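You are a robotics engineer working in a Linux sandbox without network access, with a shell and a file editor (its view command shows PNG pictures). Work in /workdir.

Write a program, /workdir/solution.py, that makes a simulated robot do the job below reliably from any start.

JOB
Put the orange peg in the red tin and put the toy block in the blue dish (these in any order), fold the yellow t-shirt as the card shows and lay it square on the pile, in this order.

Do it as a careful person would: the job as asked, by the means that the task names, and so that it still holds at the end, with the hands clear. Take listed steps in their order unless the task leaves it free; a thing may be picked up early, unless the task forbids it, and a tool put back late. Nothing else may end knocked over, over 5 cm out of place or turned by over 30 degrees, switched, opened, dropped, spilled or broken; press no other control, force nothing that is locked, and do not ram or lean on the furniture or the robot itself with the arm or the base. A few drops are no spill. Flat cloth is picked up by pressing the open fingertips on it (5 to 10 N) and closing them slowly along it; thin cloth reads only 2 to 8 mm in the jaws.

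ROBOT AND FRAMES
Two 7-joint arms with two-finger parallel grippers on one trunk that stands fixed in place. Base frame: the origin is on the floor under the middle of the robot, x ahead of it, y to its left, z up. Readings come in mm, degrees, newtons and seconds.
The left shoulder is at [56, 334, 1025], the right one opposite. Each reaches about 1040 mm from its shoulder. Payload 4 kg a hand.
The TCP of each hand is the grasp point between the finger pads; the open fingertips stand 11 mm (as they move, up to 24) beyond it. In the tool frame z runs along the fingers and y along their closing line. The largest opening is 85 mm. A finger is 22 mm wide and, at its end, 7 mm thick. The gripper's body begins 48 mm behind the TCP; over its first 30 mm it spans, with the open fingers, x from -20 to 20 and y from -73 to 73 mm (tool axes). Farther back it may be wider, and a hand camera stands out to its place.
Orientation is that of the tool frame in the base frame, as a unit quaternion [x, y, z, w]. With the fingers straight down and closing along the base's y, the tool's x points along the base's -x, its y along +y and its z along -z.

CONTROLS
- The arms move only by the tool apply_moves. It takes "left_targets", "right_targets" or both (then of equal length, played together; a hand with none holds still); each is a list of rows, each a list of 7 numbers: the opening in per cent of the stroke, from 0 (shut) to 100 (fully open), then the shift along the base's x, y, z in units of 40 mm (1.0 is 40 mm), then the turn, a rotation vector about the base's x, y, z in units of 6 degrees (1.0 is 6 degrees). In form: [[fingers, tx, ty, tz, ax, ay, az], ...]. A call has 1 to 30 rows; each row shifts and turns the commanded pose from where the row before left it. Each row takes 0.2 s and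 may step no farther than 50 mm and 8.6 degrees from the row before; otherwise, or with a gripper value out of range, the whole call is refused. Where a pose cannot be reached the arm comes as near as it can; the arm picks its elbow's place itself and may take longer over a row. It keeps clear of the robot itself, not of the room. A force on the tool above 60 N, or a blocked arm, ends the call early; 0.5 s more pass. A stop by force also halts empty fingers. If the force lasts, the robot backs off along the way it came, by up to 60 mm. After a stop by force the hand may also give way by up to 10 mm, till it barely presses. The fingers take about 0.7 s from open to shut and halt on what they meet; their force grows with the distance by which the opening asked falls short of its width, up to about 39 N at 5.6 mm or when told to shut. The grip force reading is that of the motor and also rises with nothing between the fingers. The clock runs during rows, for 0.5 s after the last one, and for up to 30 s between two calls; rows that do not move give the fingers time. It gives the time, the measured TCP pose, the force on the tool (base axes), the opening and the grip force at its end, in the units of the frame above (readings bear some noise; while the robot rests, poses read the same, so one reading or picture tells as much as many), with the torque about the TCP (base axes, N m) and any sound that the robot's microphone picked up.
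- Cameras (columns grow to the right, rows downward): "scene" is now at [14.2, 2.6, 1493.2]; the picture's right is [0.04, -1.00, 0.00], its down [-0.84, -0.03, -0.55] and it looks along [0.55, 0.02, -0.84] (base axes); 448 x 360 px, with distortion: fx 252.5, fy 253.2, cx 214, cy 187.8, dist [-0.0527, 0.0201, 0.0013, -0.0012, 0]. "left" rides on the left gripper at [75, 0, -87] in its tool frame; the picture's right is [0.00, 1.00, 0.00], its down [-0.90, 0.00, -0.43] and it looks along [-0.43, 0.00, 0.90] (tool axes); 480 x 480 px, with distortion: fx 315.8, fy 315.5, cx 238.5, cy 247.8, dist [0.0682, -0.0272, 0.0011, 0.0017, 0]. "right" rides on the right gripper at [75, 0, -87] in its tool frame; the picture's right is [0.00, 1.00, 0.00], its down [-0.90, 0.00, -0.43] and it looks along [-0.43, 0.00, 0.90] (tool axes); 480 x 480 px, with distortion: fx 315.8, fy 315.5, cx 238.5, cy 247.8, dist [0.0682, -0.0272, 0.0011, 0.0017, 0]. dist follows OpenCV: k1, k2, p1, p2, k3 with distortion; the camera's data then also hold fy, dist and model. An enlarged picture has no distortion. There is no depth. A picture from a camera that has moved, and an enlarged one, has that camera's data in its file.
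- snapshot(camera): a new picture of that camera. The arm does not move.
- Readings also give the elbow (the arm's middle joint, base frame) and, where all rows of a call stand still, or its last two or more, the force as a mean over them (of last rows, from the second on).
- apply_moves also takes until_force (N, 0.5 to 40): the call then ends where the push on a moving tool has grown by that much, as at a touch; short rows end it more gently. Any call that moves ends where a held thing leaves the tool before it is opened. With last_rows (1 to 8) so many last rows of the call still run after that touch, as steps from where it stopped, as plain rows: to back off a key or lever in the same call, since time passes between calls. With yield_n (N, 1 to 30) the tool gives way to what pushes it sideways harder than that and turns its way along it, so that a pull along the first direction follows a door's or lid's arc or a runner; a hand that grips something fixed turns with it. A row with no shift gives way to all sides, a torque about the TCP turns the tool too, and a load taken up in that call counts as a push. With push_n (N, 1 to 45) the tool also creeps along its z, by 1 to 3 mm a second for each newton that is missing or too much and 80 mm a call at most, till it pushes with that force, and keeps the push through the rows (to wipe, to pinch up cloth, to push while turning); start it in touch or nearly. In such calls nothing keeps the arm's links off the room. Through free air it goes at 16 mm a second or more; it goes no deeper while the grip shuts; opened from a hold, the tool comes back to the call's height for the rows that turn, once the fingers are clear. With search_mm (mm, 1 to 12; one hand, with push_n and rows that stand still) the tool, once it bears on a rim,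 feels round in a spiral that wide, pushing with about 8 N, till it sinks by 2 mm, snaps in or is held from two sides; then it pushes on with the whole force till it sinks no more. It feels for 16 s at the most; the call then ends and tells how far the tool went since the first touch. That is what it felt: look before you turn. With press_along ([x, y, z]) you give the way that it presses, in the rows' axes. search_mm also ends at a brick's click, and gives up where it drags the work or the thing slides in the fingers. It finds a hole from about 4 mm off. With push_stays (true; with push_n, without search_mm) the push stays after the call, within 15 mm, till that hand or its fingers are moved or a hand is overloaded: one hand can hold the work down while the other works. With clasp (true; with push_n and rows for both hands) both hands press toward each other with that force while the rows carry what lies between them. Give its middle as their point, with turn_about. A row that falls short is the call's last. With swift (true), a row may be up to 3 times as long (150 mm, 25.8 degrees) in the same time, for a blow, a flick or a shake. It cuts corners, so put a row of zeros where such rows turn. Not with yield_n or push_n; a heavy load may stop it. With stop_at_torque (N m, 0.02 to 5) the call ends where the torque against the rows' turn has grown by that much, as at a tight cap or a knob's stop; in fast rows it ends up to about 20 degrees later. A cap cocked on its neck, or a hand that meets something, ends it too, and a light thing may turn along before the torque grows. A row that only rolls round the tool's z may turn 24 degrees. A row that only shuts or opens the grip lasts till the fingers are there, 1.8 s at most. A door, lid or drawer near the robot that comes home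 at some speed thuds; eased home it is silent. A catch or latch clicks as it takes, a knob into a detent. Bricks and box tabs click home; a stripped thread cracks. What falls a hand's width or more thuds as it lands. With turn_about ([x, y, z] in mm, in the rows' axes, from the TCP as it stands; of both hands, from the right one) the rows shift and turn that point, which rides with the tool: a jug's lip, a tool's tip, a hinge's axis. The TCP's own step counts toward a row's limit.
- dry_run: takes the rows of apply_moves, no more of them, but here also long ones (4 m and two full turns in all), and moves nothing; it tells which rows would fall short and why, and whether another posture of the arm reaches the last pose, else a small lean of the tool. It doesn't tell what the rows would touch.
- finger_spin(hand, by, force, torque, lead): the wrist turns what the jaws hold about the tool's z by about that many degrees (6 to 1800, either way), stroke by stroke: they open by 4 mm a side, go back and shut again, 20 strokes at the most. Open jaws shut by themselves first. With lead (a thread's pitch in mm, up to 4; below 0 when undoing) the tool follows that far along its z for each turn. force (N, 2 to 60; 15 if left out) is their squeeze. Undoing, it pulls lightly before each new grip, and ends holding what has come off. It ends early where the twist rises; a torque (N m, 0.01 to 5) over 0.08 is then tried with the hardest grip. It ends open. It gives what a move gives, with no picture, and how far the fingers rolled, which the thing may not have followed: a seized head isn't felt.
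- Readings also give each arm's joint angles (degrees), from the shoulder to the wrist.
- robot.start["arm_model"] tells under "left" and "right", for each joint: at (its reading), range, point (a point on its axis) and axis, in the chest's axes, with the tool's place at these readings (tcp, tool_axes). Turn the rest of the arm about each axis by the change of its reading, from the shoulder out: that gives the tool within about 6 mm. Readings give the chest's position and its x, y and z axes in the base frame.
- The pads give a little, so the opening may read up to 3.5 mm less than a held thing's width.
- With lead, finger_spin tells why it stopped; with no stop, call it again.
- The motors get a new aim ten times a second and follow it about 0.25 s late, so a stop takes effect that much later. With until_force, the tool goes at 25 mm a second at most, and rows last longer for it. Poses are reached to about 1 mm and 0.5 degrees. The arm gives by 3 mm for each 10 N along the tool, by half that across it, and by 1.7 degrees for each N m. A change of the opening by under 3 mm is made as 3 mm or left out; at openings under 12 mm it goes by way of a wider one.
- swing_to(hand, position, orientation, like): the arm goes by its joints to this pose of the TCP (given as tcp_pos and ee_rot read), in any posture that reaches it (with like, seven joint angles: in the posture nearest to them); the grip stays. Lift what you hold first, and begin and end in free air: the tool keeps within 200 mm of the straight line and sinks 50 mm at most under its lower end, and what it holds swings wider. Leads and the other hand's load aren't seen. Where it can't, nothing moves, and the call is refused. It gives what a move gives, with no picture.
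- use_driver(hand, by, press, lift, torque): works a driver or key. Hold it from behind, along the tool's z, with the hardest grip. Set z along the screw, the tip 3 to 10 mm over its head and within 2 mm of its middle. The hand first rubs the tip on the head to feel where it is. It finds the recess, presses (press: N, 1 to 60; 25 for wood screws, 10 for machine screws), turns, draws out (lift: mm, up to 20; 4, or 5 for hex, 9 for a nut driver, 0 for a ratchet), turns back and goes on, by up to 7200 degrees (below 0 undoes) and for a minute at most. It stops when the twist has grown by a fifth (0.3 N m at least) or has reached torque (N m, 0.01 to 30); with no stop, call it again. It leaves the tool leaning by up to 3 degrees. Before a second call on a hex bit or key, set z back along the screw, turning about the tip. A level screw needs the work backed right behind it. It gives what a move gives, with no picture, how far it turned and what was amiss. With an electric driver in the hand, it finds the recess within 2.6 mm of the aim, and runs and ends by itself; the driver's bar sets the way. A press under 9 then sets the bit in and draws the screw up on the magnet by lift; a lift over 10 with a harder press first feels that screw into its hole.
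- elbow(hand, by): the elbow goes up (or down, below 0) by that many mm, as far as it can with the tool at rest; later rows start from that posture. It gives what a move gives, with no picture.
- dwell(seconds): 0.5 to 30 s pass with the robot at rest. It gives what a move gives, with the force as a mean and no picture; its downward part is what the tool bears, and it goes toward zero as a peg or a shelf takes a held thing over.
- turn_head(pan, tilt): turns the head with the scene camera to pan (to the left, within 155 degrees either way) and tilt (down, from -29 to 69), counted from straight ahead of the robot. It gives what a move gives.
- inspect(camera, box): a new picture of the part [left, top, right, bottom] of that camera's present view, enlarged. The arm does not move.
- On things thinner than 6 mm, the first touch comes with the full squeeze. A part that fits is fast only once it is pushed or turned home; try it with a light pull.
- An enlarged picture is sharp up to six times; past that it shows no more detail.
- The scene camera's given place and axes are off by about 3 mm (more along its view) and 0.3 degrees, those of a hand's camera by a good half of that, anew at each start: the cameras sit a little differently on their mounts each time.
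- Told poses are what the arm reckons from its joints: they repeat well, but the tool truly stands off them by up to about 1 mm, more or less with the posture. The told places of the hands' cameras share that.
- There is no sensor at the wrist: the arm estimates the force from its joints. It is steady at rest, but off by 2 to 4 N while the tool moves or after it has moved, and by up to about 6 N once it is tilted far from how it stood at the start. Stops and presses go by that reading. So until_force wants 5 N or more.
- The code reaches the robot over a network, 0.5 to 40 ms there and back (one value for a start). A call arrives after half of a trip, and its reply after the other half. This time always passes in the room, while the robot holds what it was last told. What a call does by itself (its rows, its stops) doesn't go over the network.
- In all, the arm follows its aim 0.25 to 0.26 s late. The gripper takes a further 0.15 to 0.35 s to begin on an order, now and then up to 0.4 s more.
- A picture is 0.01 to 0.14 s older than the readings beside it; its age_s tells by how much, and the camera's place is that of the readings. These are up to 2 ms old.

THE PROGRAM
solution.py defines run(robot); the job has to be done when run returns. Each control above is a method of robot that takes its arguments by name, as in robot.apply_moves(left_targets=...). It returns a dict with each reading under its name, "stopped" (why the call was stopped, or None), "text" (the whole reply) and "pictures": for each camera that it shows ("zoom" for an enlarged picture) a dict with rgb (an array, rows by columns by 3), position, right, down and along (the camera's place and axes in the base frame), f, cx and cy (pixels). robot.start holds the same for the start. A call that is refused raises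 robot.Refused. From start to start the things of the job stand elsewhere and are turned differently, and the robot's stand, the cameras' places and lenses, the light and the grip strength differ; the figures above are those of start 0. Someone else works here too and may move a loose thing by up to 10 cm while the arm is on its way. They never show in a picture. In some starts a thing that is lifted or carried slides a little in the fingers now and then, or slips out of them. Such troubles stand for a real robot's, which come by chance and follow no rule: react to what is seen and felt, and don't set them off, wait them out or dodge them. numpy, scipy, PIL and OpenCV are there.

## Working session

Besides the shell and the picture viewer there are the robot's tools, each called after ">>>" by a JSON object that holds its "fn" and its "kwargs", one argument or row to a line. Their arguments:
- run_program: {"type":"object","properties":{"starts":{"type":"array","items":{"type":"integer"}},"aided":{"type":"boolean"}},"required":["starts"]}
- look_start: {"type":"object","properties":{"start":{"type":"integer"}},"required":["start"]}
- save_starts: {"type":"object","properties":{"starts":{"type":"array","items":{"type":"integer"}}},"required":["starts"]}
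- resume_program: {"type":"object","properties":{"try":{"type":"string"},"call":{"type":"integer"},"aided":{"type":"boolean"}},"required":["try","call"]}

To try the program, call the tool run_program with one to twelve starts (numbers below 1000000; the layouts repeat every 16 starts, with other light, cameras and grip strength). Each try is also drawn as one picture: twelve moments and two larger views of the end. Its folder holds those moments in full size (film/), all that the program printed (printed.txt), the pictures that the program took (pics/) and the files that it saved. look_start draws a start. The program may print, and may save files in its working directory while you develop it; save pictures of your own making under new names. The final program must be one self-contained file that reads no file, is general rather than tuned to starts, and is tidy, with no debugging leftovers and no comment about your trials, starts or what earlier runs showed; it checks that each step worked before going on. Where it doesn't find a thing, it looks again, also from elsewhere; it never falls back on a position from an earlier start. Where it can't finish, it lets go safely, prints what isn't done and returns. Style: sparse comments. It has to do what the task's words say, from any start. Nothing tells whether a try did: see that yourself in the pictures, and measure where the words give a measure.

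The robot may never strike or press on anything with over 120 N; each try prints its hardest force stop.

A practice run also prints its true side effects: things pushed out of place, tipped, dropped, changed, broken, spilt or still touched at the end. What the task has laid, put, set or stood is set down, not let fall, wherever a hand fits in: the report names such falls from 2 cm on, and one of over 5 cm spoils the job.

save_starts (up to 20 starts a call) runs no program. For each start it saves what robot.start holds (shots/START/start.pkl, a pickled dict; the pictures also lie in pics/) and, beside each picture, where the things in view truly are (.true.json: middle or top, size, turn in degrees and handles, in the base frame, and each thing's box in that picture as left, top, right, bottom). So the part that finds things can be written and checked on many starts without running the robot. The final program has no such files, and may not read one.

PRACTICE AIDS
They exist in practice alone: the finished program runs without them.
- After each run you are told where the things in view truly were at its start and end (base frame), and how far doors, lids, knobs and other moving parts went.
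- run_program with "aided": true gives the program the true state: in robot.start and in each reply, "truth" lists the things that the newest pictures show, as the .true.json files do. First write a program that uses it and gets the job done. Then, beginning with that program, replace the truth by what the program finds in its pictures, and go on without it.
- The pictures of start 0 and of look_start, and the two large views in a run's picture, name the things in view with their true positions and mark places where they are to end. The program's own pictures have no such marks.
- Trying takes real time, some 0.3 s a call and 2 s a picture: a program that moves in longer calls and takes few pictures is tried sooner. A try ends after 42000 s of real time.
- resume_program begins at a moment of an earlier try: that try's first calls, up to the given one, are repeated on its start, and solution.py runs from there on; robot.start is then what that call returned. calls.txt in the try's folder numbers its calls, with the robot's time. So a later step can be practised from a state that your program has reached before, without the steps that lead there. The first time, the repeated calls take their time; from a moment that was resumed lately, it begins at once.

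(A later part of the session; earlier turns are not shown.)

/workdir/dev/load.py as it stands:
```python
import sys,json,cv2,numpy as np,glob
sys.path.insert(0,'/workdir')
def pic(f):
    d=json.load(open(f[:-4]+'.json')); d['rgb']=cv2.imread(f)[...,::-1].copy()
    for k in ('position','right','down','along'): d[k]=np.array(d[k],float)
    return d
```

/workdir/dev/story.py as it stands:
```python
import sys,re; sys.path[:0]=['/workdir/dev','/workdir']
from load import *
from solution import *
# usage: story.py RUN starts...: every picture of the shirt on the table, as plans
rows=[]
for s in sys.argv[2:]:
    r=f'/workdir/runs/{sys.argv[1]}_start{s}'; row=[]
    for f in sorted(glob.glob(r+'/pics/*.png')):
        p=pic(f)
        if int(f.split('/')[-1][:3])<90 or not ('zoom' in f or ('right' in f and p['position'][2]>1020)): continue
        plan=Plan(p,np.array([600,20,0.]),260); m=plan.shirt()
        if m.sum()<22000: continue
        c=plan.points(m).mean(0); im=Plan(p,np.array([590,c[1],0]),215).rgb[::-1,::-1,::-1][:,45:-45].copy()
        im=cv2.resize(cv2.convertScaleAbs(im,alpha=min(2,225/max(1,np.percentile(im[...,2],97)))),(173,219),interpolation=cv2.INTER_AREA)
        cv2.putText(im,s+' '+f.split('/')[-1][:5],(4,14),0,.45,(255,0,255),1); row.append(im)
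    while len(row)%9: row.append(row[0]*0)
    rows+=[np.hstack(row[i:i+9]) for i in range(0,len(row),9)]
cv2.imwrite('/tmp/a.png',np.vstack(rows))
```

View /workdir/runs/080_start130/film.png

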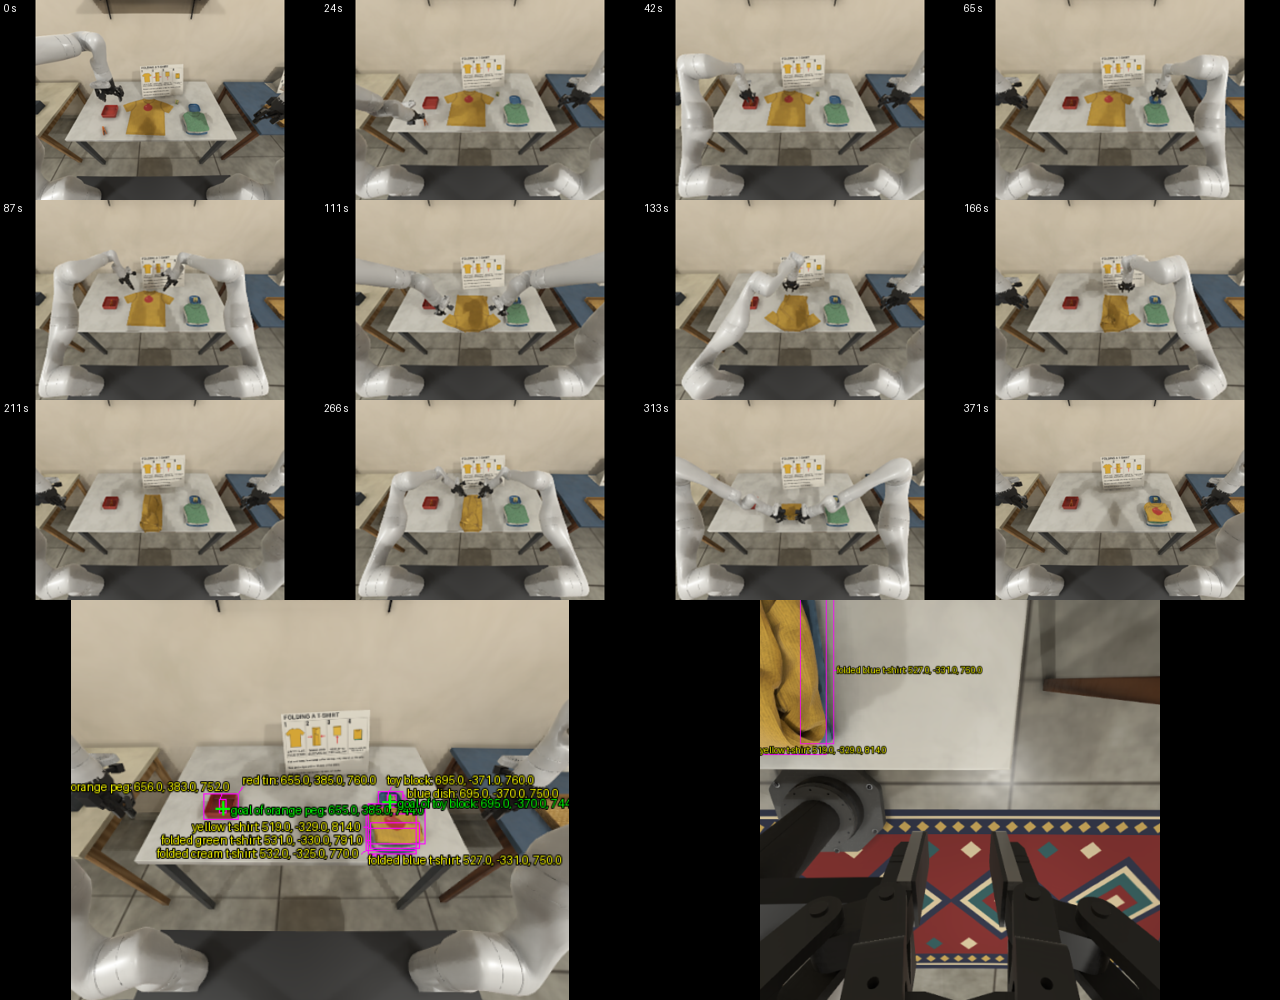

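```bash
cd /workdir && sed -n 640,1226p solution.py
```

```text
# Handling cloth

@dataclass
class Pinch:
    """A hold on the cloth's edge: the jaws close along `out`, which points off the cloth."""
    edge: np.ndarray
    out: np.ndarray
    facing: np.ndarray
    lean: float
    depth: float
    tilt: float = 0.0
    thickness: float = 3.0

    def rot(self):
        return attitude(self.facing, self.lean, self.tilt, -self.out)

    def spot(self):
        """The place that the fingers hold."""
        return level(self.edge - self.depth * self.out, TABLE + 1)

    def nib(self):
        """From the middle of the fingertips to their lowest part."""
        return self.rot().apply([-11 * min(1, self.lean / 20), 0, 0])

    def pose(self, spot):
        return spot - self.nib(), self.rot()

    def offset(self, picture):
        """How far out the cloth's edge is seen to lie, as near to the fingers as they leave it in sight."""
        plan = Plan(picture, self.edge, 90, TABLE + self.thickness)
        offsets = (edge_offset(plan, plan.shirt(), self.edge + ahead * self.facing, self.out) for ahead in (8, 20, 32))
        return next((offset for offset in offsets if offset is not None), None)

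    def reaching(self, hand, *spots):
        """The same hold, leaning as far as the arm needs to get to these spots."""
        return replace(self, lean=max(least_lean(hand, spot + 8 * self.facing, self.facing, self.lean, self.tilt,
                                                 -self.out) for spot in spots))

    def mirrored(self, line, normal, **changes):
        """The same hold once the cloth is folded along a line."""
        def mirror(v):
            return v - 2 * (v @ normal) * normal
        return replace(self, edge=line + mirror(self.edge - line), out=mirror(self.out), facing=mirror(self.facing),
                       **changes)


def sideways(out, toward):
    return across(out) * np.sign(across(out) @ toward)


def press(rig, hands, newtons):
    """The push to ask for, allowing for what the force reads in free air."""
    return {"push_n": newtons + float(np.clip(np.mean([rig.force(hand)[2] for hand in hands]), -1, 3)),
            "press_along": [0, 0, -1]}


def pinch(rig, pinches, aim, newtons):
    """Press the open fingers on the cloth and shut them; False if its edge is not where it was."""
    gaps = {hand: p.depth + 9 for hand, p in pinches.items()}

    def above(hand, height):
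        p = pinches[hand]
        return p.pose(p.spot() + p.out * gaps[hand] / 2 + Z * (p.thickness + height))

    rig.jaws(gaps)
    rig.travel({hand: above(hand, 40) for hand in pinches}, TABLE + 50)
    if aim:
        offsets = [p.offset(rig.snapshot(hand)) for hand, p in pinches.items()]
        if None in offsets or max(np.abs(offsets)) > 28:
            return False
        error = np.linalg.pinv([p.out for p in pinches.values()]) @ offsets
        for p in pinches.values():
            p.edge = p.edge + error
    rig.go({hand: [above(hand, 18), above(hand, 2)] for hand in pinches}, 16)
    push = press(rig, pinches, newtons)
    rig.jaws(gaps, 4, **push)
    # The inner finger stays where it is, so that the shirt isn't dragged.
    rig.send({hand: [(gaps[hand] * k / 5, -p.out * gaps[hand] / 10, STILL) for k in range(4, -1, -1)]
              + [(0, STILL, STILL)] * 2 for hand, p in pinches.items()}, **push)
    rig.shift({hand: Z * 10 for hand in pinches})
    return True


def take(rig, pinches, aim=True, newtons=7, wanted=0):
    """Pinch the cloth's edge with each hand, and again with one that holds nothing or less than `wanted`."""
    rig.travel({hand: p.pose(p.spot() + Z * 90 - 40 * level(p.rot().apply(Z))) for hand, p in pinches.items()},
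               TABLE + 100)
    empty = pinches
    for least in (wanted, wanted, 0, 0):
        if not pinch(rig, empty, aim, newtons):
            break
        empty = {hand: p for hand, p in pinches.items() if not rig.holds(hand) or rig.width(hand) < least}
        if not empty:
            return True
        for p in empty.values():
            p.depth += 4
    let_go(rig, {hand: p.out for hand, p in pinches.items()}, 20)
    return False


def carry(rig, poses, step=25.0):
    """Follow a list of hand -> pose, past any that is out of reach; False if the cloth got away."""
    hands = list(poses[0])

    def miss(pose):
        return max(np.linalg.norm(rig.tip(hand) - pose[hand][0]) for hand in hands)

    rest = poses
    while rest and not rig.move({hand: [pose[hand] for pose in rest] for hand in hands}, step):
        if rig.now["stopped"] or not rig.holds(*hands):
            break
        rest = rest[np.argmin([miss(pose) for pose in rest]) + 1:]
    if rig.holds(*hands) and miss(poses[-1]) > 25:
        raise Trouble("an arm could not carry the cloth")
    return rig.holds(*hands)


def let_go(rig, ways, sweep, slack=11):
    """Open a little and brush the cloth's edge flat, each hand along its way."""
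    rig.jaws({hand: min(rig.width(hand) + slack, 85) for hand in ways})
    rig.move({hand: [(rig.tip(hand) + way * sweep, None),
                     (within_reach(hand, rig.tip(hand) + way * (sweep + 8) + Z * 50, rig.rot(hand)), None)]
              for hand, way in ways.items()}, 18)
    rig.shake(*ways)


def arch(rig, pinches, ends, height, bow=0.9):
    """Poses that carry the pinched edges over a fold, to where `ends` have them."""
    poses = [{} for _ in range(9)]
    for hand, p in pinches.items():
        q, rot = ends[hand], rig.rot(hand)
        start = level(rig.tip(hand) + p.nib(), TABLE)
        way, spin = q.spot() - start, (q.rot() * rot.inv()).as_rotvec()
        for pose, k in zip(poses, np.linspace(0.2, 1, 9)):
            rise = bow * np.linalg.norm(way) / 2 * np.sin(np.pi * k) + k * height
            tip = start + way * (1 - np.cos(np.pi * k)) / 2 + Z * rise - p.nib() - k * (q.nib() - p.nib())
            now = Rotation.from_rotvec(spin * k) * rot
            pose[hand] = within_reach(hand, tip, now), now
    return poses


def stroke(rig, middle, axis, forward, outward):
    """Touch the cloth lightly on both sides of middle, and draw it outward and, by hand -> mm, along axis."""
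    paths = {}
    for hand, side in SIDE.items():
        facing = heading(bearing(axis) - side * 85)
        spot = middle + side * 52 * across(axis)
        p = Pinch(spot, sideways(facing, axis), facing, 36, 0).reaching(hand, spot + 25 * axis + Z * 30)
        paths[hand] = [p.pose(spot + Z * 30), p.pose(spot)]
    gaps = {hand: 30 for hand in SIDE}
    rig.jaws(gaps)
    rig.travel({hand: path[0] for hand, path in paths.items()})
    rig.go(paths, 20)
    push = press(rig, SIDE, 3)
    rig.jaws(gaps, 6, **push)
    rig.shift({hand: forward[hand] * axis + side * outward * across(axis) for hand, side in SIDE.items()}, 5, **push)
    rig.shift({hand: Z * 40 for hand in SIDE})


def brush(rig, paths):
    """Pass the shut fingers along paths just above the cloth, to turn back what has fallen on to it."""
    rig.jaws({hand: 3 for hand in paths})
    rig.travel({hand: path[0] for hand, path in paths.items()})
    rig.go(paths, 12)
    rig.shake(*paths)


# The t-shirt

FOLD_BULGE = 5
HEM_TO_COLLAR_TIPS = 36


def scene_plan(rig, middle):
    rig.park()
    return Plan(rig.survey(middle, 270), middle, 330)


def plan_from_above(rig, middle, z, height):
    rig.park("left")
    return Plan(look_down(rig, "right", middle, 100, height, Y), middle, 280, z)


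def outline_from_above(rig, middle, z):
    """The box round the shirt and its points, from higher up if it isn't all in sight."""
    found = None
    for height in (310, 360, 400):
        plan = plan_from_above(rig, middle, z, height)
        mask = plan.shirt()
        cloth, cut = plan.points(mask), plan.points(morph(mask, cv2.MORPH_DILATE, 3) & ~plan.seen)
        if len(cloth) > 10000:
            found = box_round(cloth).along(X), cloth
            if not len(cut):
                break
            middle = 0.8 * cloth.mean(0) + 0.2 * cut.mean(0)
    if not found:
        raise Trouble("the t-shirt was lost from sight")
    return found


def spread_shirt(rig, middle):
    """The pose of the shirt, which has to lie open."""
    for _ in range(2):
        shirt = fit_shirt(scene_plan(rig, middle))
        if shirt and shirt.match > 0.82:
            return shirt
        middle = outline_from_above(rig, middle, CLOTH)[0].middle
    raise Trouble("the t-shirt does not lie open")


def turn_face_down(rig, shirt, lane, edge):
    """Hang the shirt by its sleeves and lay it back toward the robot, the collar just over the table's edge."""
    pinches = {}
    for hand, side in SIDE.items():
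        inward = unit(shirt.at(SHOULDER, side) - shirt.at(CUFF_TOP, side))
        p = Pinch(shirt.at(SHOULDER, side) - 35 * inward, sideways(inward, shirt.axis), inward, 20, depth=34, tilt=3)
        pinches[hand] = p.reaching(hand, p.spot() + 20 * p.out + Z * 40)
    if not take(rig, pinches):
        return
    spots = [rig.tip(hand) + p.nib() for hand, p in pinches.items()]
    half = np.linalg.norm(spots[0] - spots[1]) / 2
    drop = np.mean([(spot - p.edge) @ shirt.axis for spot, p in zip(spots, pinches.values())]) + SHOULDER[0] - 16
    near = edge - 30 + COLLAR[0] - drop
    far = near + drop + 55

    def both(x, height, lean=26, tilt=0, wider=5, swing=0):
        while True:
            rots = {hand: attitude(heading(-side * (90 + swing)), lean, tilt) for hand, side in SIDE.items()}
            poses = {hand: ([x, lane + SIDE[hand] * (half + wider), TABLE + height] + rot.apply([10, 0, 0]), rot)
                     for hand, rot in rots.items()}
            if tilt > 60 or max(stretch(hand, *poses[hand]) for hand in SIDE) < REACH:
                return poses
            tilt += 1

    if carry(rig, [{hand: (rig.tip(hand) - 15 * X + 55 * Z, None) for hand in SIDE}, both(min(far - 105, 680), 235),
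                   both(far - 40, drop + 30), both(far, drop + 30)], 35):
        rig.now = rig.robot.dwell(seconds=1.5)
        # Dragging the hem spreads its corners; the last swing of the jaws tips the collar toward the robot.
        carry(rig, [both(far - 10, drop), both(far - 70, drop - 25), both(far - 130, drop - 60),
                    both(far - 205, drop - 130, 20), both(near + 65, 66, 14, 0, 9), both(near + 15, 18, 8, 5, 9),
                    both(near + 5, 9, 8, 10, 9, 5), both(near + 2, 8, 8, 18, 9, 24)], 49)
    if not rig.holds(*SIDE):
        set_everything_down(rig)
        return
    let_go(rig, {hand: heading(180 - side * 45) for hand, side in SIDE.items()}, 40, 14)
    rig.shift({hand: 60 * X + 60 * Z for hand in SIDE})


def brush_collar(rig, shirt):
    paths = {}
    for hand, side in SIDE.items():
        rot = attitude(-shirt.out(side), 36)
        line = level(shirt.hem, TABLE) + 48 * shirt.out(side) + rot.apply([11, 0, 0])
        paths[hand] = [(line + along * shirt.axis + height * Z, rot)
                       for along, height in ((215, 30), (220, 7), (272, 7), (295, 25), (330, 45))]
    brush(rig, paths)


def brush_sleeve(rig, shirt, hand):
    start, tip = (level(shirt.at(point, SIDE[hand]), TABLE) for point in ((255, 95), CUFF_TOP))
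    rot = attitude(sideways(unit(tip - start), X))
    brush(rig, {hand: [(start + k * (tip - start) + height * Z, rot)
                       for k, height in ((0, 30), (0.05, 12), (0.5, 10), (1, 10), (1.1, 45))]})


def beside(plan, shirt, side):
    """The cloth's points in the shirt's own measures: from the hem, and out to one side."""
    return (plan.points(plan.shirt()) - shirt.hem) @ np.stack([shirt.axis, shirt.out(side)], 1)


def cuff_pinch(shirt, side, sleeve):
    """A pinch near the tip of a sleeve that lies beside the shirt."""
    tip, low = (sleeve[np.argmax(sleeve @ way)] for way in ((0.28, 0.96), (-0.5, 0.87)))
    way = unit(CUFF_LOW - CUFF_TOP + 2 * (low - tip))
    edge = tip + way * (21 if sleeve[:, 1].max() > CUFF_TOP[1] - 25 else 12)
    axes = np.stack([shirt.axis, shirt.out(side)])
    return Pinch(shirt.hem + edge @ axes, sideways(way @ axes, axes[1]), way @ axes, 0, depth=21)


def tuck(rig, hand, place, out, bulge):
    """Roll a fold that stands out from its place back in."""
    p = Pinch(place, out, sideways(out, X), 0, 0)
    spots = [level(place + aside * out, TABLE + height) for aside, height in
             ((bulge + 22, 30), (bulge + 20, 5), (7, 6), (-15, 13), (-40, 19), (-45, 45))]
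    brush(rig, {hand: [p.reaching(hand, *spots).pose(spot) for spot in spots]})


def fold_side(rig, shirt, hand, half):
    """Fold one side in, first near the hem and then by the cuff."""
    side, out, middle = SIDE[hand], shirt.out(SIDE[hand]), shirt.at((200, 0))
    line, error, flat = shirt.hem + half * out, np.zeros(3), None
    for _ in range(6):
        own = beside(scene_plan(rig, middle), shirt, side)
        sleeve, seam = own[own[:, 0] > 170], own[np.abs(own[:, 0] - 45) < 8, 1]
        if not (len(sleeve) and len(seam)):
            raise Trouble("the t-shirt no longer lies open")
        flat = flat or cuff_pinch(shirt, side, sleeve)
        if seam.max() > half + 38:
            seen = shirt.hem + 45 * shirt.axis + seam.max() * out
            p = Pinch(seen, out, sideways(out, X), 0, depth=27)
            q = p.mirrored(line, out, tilt=10)
            p.lean = max(p.reaching(hand, p.spot() + Z * 40).lean,
                         q.reaching(hand, q.spot() + 15 * q.out + Z * 20).lean)
            if take(rig, {hand: p}):
                error = p.edge - seen
                q = p.mirrored(line + error - 5 * out, out, tilt=10)
                carry(rig, arch(rig, {hand: p}, {hand: q}, 10))
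                let_go(rig, {hand: q.out}, 12, slack=22)
        elif sleeve[:, 1].max() > half + 40:
            p = cuff_pinch(shirt, side, sleeve)
            p.edge = p.edge + error
            if take(rig, {hand: p}):
                q = replace(flat, edge=flat.edge + error).mirrored(line + error + 2 * out, out, depth=p.depth)
                carry(rig, arch(rig, {hand: p}, {hand: q}, 10 if side > 0 else 15))
                let_go(rig, {hand: q.out}, 10, slack=22)
        else:
            return
    raise Trouble("a side of the t-shirt could not be folded in")


def straighten_side(rig, shirt, hand, half):
    """Tuck a folded side in at its middle, and then wherever it bulges."""
    out, along, bulge = shirt.out(SIDE[hand]), 130, 20
    for _ in range(4):
        tuck(rig, hand, shirt.hem + along * shirt.axis + half * out, out, bulge)
        own = beside(scene_plan(rig, shirt.at((200, 0))), shirt, SIDE[hand])
        own = own[own[:, 0] < 320]
        bulge = own[:, 1].max(initial=0) - half
        if bulge < 9:
            return
        along = max(20, np.median(own[own[:, 1] > half + bulge - 2, 0]))
    if bulge > 25:
        raise Trouble("a side of the t-shirt does not stay folded")


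def end_pinches(box, cloth, end, band, apart, slant, **style):
    """Two pinches on one end (1 far, -1 near) of the folded shirt."""
    pinches = {}
    for hand, side in SIDE.items():
        way, aside = box.axis * end, across(box.axis) * side
        own = (cloth - box.middle) @ np.stack([way, aside], 1)
        ends = np.concatenate([half[half[:, 0] > half[:, 0].max() - band, 1]
                               for half in (own[own[:, 1] > 0], own[own[:, 1] < 0])])
        v = (ends.min() + ends.max()) / 2 + min(apart, box.width - 45) / 2
        u = own[np.abs(own[:, 1] - v + 6) < 12, 0].max(initial=0)
        out = way * np.cos(np.radians(slant)) + aside * np.sin(np.radians(slant))
        p = Pinch(box.middle + u * way + v * aside, out, sideways(out, -aside), **style)
        p.edge = p.edge + p.depth * (out @ aside) * aside
        pinches[hand] = p
    return pinches


def collar_end(rig, near, axis):
    """How far along axis the cloth begins, as the hands see it just above the collar."""
    ends = []
    for hand in SIDE:
        plan = Plan(rig.snapshot(hand), near, 90)
        along = plan.points(morph(plan.mask("shirt"), cv2.MORPH_OPEN, 2)) @ axis
        if len(along) > 1000:
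            ends.append(np.sort(along)[15])
    return np.mean(ends) if ends else near @ axis


def fold_hem(rig, box, cloth, edge):
    """Draw the collar on to the table and bring the hem up to it."""
    spine = level(np.linalg.eigh(np.cov(cloth[:, :2].T))[1][:, 1])
    box = replace(box, axis=spine * np.sign(spine[0]))
    for slant in range(8, 52, 2):
        pinches = end_pinches(box, cloth, 1, band=50, apart=130, slant=slant, lean=38, depth=26, tilt=3, thickness=6)
        if all(stretch(hand, *p.pose(p.spot() + p.out * 18 + Z * 45)) < REACH for hand, p in pinches.items()):
            break
    if not take(rig, pinches, aim=False, wanted=2):
        return
    hem = np.mean([p.edge for p in pinches.values()], 0)
    collar = hem - box.axis * (COLLAR[0] - 7)
    draw = box.axis * max(0, edge + 42 - collar[0])
    ends = {}
    for hand, p in pinches.items():
        ends[hand] = q = p.mirrored((hem + collar + HEM_TO_COLLAR_TIPS * box.axis) / 2, box.axis, tilt=10)
        q.edge = q.edge + draw + across(box.axis) * SIDE[hand]
    drawn = {hand: (rig.tip(hand) + draw + Z * 10, turn(-Y, draw[0] / 4) * rig.rot(hand)) for hand in SIDE}
    if carry(rig, [drawn], 15) and carry(rig, arch(rig, pinches, ends, 34, 0.98)):
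        rest = np.clip((collar + draw) @ box.axis - collar_end(rig, collar + draw, box.axis), -20, 20)
        rig.shift({hand: -rest * box.axis - Z * 14 for hand in SIDE}, 10)
        let_go(rig, {hand: q.out for hand, q in ends.items()}, 22)
    else:
        set_everything_down(rig)


def layer_dropped(rig, axis):
    """True if cloth droops on the near side of the raised hands."""
    middle = (rig.tip("left") + rig.tip("right")) / 2
    plan = Plan(rig.survey(middle - 50 * axis, 130), middle, 130, middle[2])
    cloth = plan.points(morph(plan.mask("shirt"), cv2.MORPH_OPEN, 2))
    return np.count_nonzero((middle - cloth) @ axis > 35) > 700


def fold_overhang(rig, pile):
    """How far the shirt's fold stands out over the pile's near edge."""
    near = pile.middle - pile.axis * pile.length / 2
    plan = Plan(rig.survey(near, 120), near, 120, near[2] + 3)
    return edge_offset(plan, plan.shirt(), near, -pile.axis, 70, 55) or 0


def drape(rig, pile, poses, radius):
    """Lay the hanging shirt over the pile's near edge, draw it on and brush its collar end forward."""
    # It is laid short at first, because cloth can be drawn on but not pushed back.
    carry(rig, [poses(radius * np.sin(a) - 25 * np.cos(a), radius * np.cos(a) + 12 * np.sin(a), 30 * np.sin(a))
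                for a in np.linspace(0, np.pi / 2, 9)])
    forward = radius
    for _ in range(6):
        over = fold_overhang(rig, pile)
        if over <= 0:
            break
        forward = min(forward + max(over + 2, 6), radius + 55)
        carry(rig, [poses(forward, 12, 30)], 8)
    carry(rig, [poses(forward, 12, 10)])
    rig.jaws({hand: 3 * rig.width(hand) + 10 for hand in SIDE})
    for _ in range(5):
        forward += 11
        rig.move({hand: [pose] for hand, pose in poses(forward, 12, 10).items()})
        if fold_overhang(rig, pile) < -10:
            break
    rig.move({hand: [pose] for hand, pose in poses(forward + 10, 62, 0).items()}, 18)
    rig.shake(*SIDE)


def turn_on_to_pile(rig, box, cloth, pile, edge, tilt):
    """Hang the folded shirt by its shoulders and lay it on the pile, away from the robot; False if it stayed."""
    # The longer the folded shirt, the farther back its hem lies, and the pinch has to take that too.
    depth = np.clip(box.length - 147, 54, 70)
    pinches = end_pinches(box, cloth, -1, band=5, apart=92, slant=3, lean=36, depth=depth, tilt=tilt, thickness=8)
    for p in pinches.values():
        overhang = max(0, edge + 18 - p.edge[0])
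        p.edge, p.depth = p.edge - overhang * p.out, max(30, p.depth - overhang)
    if not take(rig, pinches, aim=False, newtons=8):
        return False
    grips = {hand: rig.tip(hand) + p.nib() - box.middle for hand, p in pinches.items()}
    drop = box.length / 2 - np.mean([grip @ box.axis for grip in grips.values()])
    fold, top = box.middle + box.axis * box.length / 2, pile.middle[2]
    near = pile.middle - pile.axis * pile.length / 2

    def both(base, axis, forward, z, k, trail=0):
        """The hands `forward` of the fold's place `base`, k of the way through their turn, the fingers trailing."""
        poses = {}
        for hand, p in pinches.items():
            facing = heading(bearing(axis) - SIDE[hand] * (93 - 11 * k))
            aside = grips[hand] @ across(box.axis) + SIDE[hand] * 3 * k
            spot = level(base + forward * axis + aside * across(axis), z)
            q = replace(p, facing=facing, out=sideways(facing, -axis), tilt=p.tilt * max(0, 1 - 1.5 * k) - trail)
            q = q.reaching(hand, spot + Z * 8)
            if q.lean > 46 and trail > 0:
                return both(base, axis, forward, z, k, trail - 2)
            poses[hand] = q.pose(spot)
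        return poses

    def raised(degrees):
        a = np.radians(degrees)
        return both(fold, box.axis, -drop * np.cos(a), TABLE + 5 + 0.95 * drop * np.sin(a), degrees / 180)

    def on_pile(forward, height, trail):
        return both(near, pile.axis, forward, top + height, 1, trail)

    if not carry(rig, [raised(15), raised(30)]) or layer_dropped(rig, box.axis):
        back = [raised(15), both(fold, box.axis, 8 - drop, TABLE + 14, 0)]
        rig.go({hand: [pose[hand] for pose in back] for hand in SIDE}, 20)
        let_go(rig, {hand: p.out for hand, p in pinches.items()}, 30)
        return False
    carry(rig, [raised(50), raised(75), both(fold, box.axis, -30, top + drop + 25, 0.7), on_pile(-25, drop + 25, 0)])
    if not rig.holds(*SIDE):
        raise Trouble("the folded t-shirt slipped from the fingers")
    drape(rig, pile, on_pile, drop - 34)
    return True


def shirt_on_pile(rig, pile):
    """The shirt's overhang at the near and right, and far and left edges, its turn, and how well it fills its box."""
    rig.park()
    plan = plan_from_above(rig, pile.middle, pile.middle[2] + 10, 380)
    cloth, red = plan.points(plan.shirt()), plan.points(plan.mask("red"))
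    if len(cloth) < 10000 or np.count_nonzero(pile.distance(red) == 0) < 800:
        raise Trouble("the t-shirt does not lie front up on the pile")
    own = (cloth - pile.middle) @ np.stack([pile.axis, across(pile.axis), Z], 1)
    box = box_round(own).along(X)
    over = np.array([-own.min(0), own.max(0)])[:, :2] - (pile.length / 2, pile.width / 2)
    return over, bearing(box.axis), len(cloth) / (box.length * box.width)


def finish_on_pile(rig, pile):
    """Stroke the shirt smooth and square with the pile, and check its size, edges and shape."""
    over, skew, filled = shirt_on_pile(rig, pile)
    for outward in (16, 3, 3):
        ahead = np.clip(8 + (over[0, 0] - over[1, 0]) / 2, 0, 22)
        forward = {hand: ahead + side * np.clip(1.5 * skew, -13, 13) for hand, side in SIDE.items()}
        stroke(rig, pile.middle + 15 * pile.axis + 19 * Z, pile.axis, forward, outward)
        over, skew, filled = shirt_on_pile(rig, pile)
        if over[0, 0] - over[1, 0] < 14 and abs(skew) < 6:
            break
    off = np.abs([*over, over.sum(0)]).max()
    if off > 25:
        raise Trouble(f"the t-shirt lies on the pile, but its size or an edge is {off:.0f} mm off")
    if filled < 0.83:
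        raise Trouble("the t-shirt lies on the pile, but it is not square")


def fold_shirt(rig):
    pile = measure_pile(rig)
    align_scene(rig, pile)
    tin = search_for(rig, TIN, 1)
    shirt = spread_shirt(rig, np.array([630, 40, TABLE]))
    edge = table_edge(rig.survey(shirt.hem, 250), shirt.hem)
    lane = max(pile.corners()[:, 1].max() + CUFF_TOP[1] + 28, min(0, tin.corners()[:, 1].min() - CUFF_TOP[1] - 15))
    middle = np.array([edge + 190, lane, TABLE])
    for _ in range(3):
        if shirt.face_up:
            turn_face_down(rig, shirt, lane, edge)
            shirt = spread_shirt(rig, middle)
    if shirt.face_up:
        raise Trouble("the t-shirt could not be turned face down")
    for hand in 2 * list(SIDE):
        if hand in shirt.flipped_sleeves:
            brush_sleeve(rig, shirt, hand)
            shirt = spread_shirt(rig, middle)
    if shirt.collar_fallen():
        brush_collar(rig, shirt)
        shirt = spread_shirt(rig, middle)
    if shirt.collar_fallen():
        raise Trouble("the collar could not be laid flat")

    for step in (fold_side, straighten_side):
        for hand in SIDE:
            step(rig, shirt, hand, pile.width / 2 - FOLD_BULGE)

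    box, cloth = outline_from_above(rig, shirt.at((200, 0)), TABLE + 6)
    for _ in range(3):
        if box.length > 260:
            fold_hem(rig, box, cloth, edge)
            box, cloth = outline_from_above(rig, middle - 60 * X, TABLE + 8)
    if not 180 < box.length <= 260:
        raise Trouble("the hem could not be brought up to the collar")

    pile = measure_pile(rig)
    for tilt in (15, 20, 24):
        if turn_on_to_pile(rig, box, cloth, pile, edge, tilt):
            finish_on_pile(rig, pile)
            return
        box, cloth = outline_from_above(rig, box.middle, TABLE + 8)
    raise Trouble("the folded t-shirt could not be lifted")


# The job

def set_everything_down(rig):
    """Lower whatever the hands hold until it rests, and open them."""
    full = [hand for hand in SIDE if rig.holds(hand)]
    if full:
        rig.shift({hand: X * max(0, NEAREST + 80 - rig.tip(hand)[0]) for hand in full})
        rig.move({hand: [(level(rig.tip(hand), TABLE + 8), None)] for hand in full}, 10, until_force=8)
        rig.jaws({hand: min(rig.width(hand) + 20, 85) for hand in full}, 3)
        rig.shift({hand: Z * 80 for hand in full})
        rig.shake(*full)


def get_ready(rig):
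    rig.now = rig.robot.turn_head(pan=0, tilt=50)
    rig.scene = rig.snapshot("scene")
    for hand in SIDE:
        rig.unwind(hand)


def attempt(rig, name, step, *arguments):
    """Do a step; if it fails, say so and let go."""
    try:
        step(rig, *arguments)
    except (Trouble, rig.robot.Refused) as trouble:
        print(f"Not done: {name} ({trouble}).")
        with suppress(Trouble, rig.robot.Refused):
            set_everything_down(rig)


def run(robot):
    rig = Rig(robot)
    attempt(rig, "bringing the arms to rest", get_ready)
    attempt(rig, "putting the peg in the tin", stow, PEG, TIN, 1)
    attempt(rig, "putting the block in the dish", stow, BLOCK, DISH, -1)
    attempt(rig, "folding the t-shirt on to the pile", fold_shirt)
    attempt(rig, "taking the hands clear", Rig.park)
```

```bash
cd /workdir && python3 dev/story.py 080 130 131 138 128; cat dev/fin2.py; cat dev/h.sh; ls runs/080_start130/pics | grep png | tail -12; tail -42 runs/080_start130/calls.txt | tr '\n' ';'
```

```text
import sys,re; sys.path[:0]=['/workdir/dev','/workdir']
from load import *
from solution import *
# usage: fin2.py RUN: last hand picture against the true pile (199 x 180), and the last picture of tin and dish
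ims=[]
for r in [r for k in sys.argv[1].split(',') for r in sorted(glob.glob(f'/workdir/runs/{k}*'),key=lambda r:int(r.split('start')[-1]))]:
    n=int(r.split('start')[-1])
    T={t['name']:t for t in json.load(open(f'/workdir/shots/{n%16}/pics/000_scene.true.json'))['things'] if 'centre' in t}['folded green t-shirt']
    pile=Box(level(T['centre'],801),heading(T['yaw']+90),199,180); p=pic(sorted(glob.glob(r+'/pics/*right.png'))[-1])
    plan=Plan(p,pile.middle,135,812); c=plan.points(plan.shirt())
    if len(c)>1000:
        own=(c-pile.middle)@np.stack([pile.axis,across(pile.axis)],1)
        ext=np.r_[-own[:,0].min()-99.5,own[:,0].max()-99.5,-own[:,1].min()-90,own[:,1].max()-90]; b=box_round(c).along(X)
        print(n,'near/far/right/left',ext.round().astype(int),'%d x %d'%(b.length,b.width),'turn %.0f'%(bearing(b.axis)-bearing(pile.axis)),'fill %.2f'%(len(c)/b.length/b.width))
    im=np.ascontiguousarray(plan.rgb[...,::-1]); im=cv2.convertScaleAbs(im,alpha=min(2,225/max(1,np.percentile(im[...,2],97))))
    cv2.polylines(im,[np.int32((pile.corners()[:,:2]-plan.corner)[:,::-1])],True,(255,0,0),1)
    im=cv2.resize(im[::-1,::-1],(260,260),interpolation=cv2.INTER_CUBIC); cv2.putText(im,str(n),(4,14),0,0.55,(255,0,255),2); ims.append(im)
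while len(ims)%6: ims.append(ims[0]*0)
cv2.imwrite('/tmp/a.png',np.vstack([np.hstack(ims[i:i+6]) for i in range(0,len(ims),6)]))
#!/bin/bash
# harness: stdin defines exp(rig)
cd /workdir; cat parts/{a,b,c,d,e,dev}.py > solution.py
cat >> solution.py
cat >> solution.py <<'P'

def see(rig, middle, half=110, tag="see"):
    note(rig, tag); return rig.survey(np.array(middle, float), half)
def run(robot):
    rig = Rig(robot); rig.gap = {h: 0 if rig.width(h) < 14 else rig.width(h) for h in SIDE}
    rig.scene = rig.snapshot("scene")
    exp(rig)
P
python3 -c "import ast;ast.parse(open('solution.py').read())"
227_right.png
237_zoom.png
240_zoom.png
242_zoom.png
244_zoom.png
249_zoom.png
251_zoom.png
253_zoom.png
255_zoom.png
257_zoom.png
262_right.png
273_right.png
194 304.7 s apply_moves;195 306.0 s apply_moves;196 307.4 s apply_moves;197 308.8 s apply_moves;198 312.2 s apply_moves;199 312.9 s apply_moves;200 314.2 s apply_moves;201 314.2 s inspect;202 321.0 s apply_moves;203 325.0 s apply_moves;204 325.0 s inspect;205 326.2 s apply_moves;206 326.2 s inspect;207 327.0 s apply_moves;208 327.0 s inspect;209 328.2 s apply_moves;210 330.0 s apply_moves;211 330.9 s apply_moves;212 330.9 s inspect;213 331.6 s apply_moves;214 331.6 s inspect;215 333.2 s apply_moves;216 333.2 s inspect;217 334.1 s apply_moves;218 334.1 s inspect;219 335.0 s apply_moves;220 335.0 s inspect;221 336.9 s apply_moves;222 338.9 s apply_moves;223 344.0 s apply_moves;224 347.4 s apply_moves;225 347.4 s snapshot;226 348.8 s apply_moves;227 353.9 s apply_moves;228 355.1 s apply_moves;229 356.8 s apply_moves;230 358.3 s apply_moves;231 359.0 s apply_moves;232 364.7 s apply_moves;233 368.0 s apply_moves;234 368.0 s snapshot;235 371.4 s apply_moves;
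```

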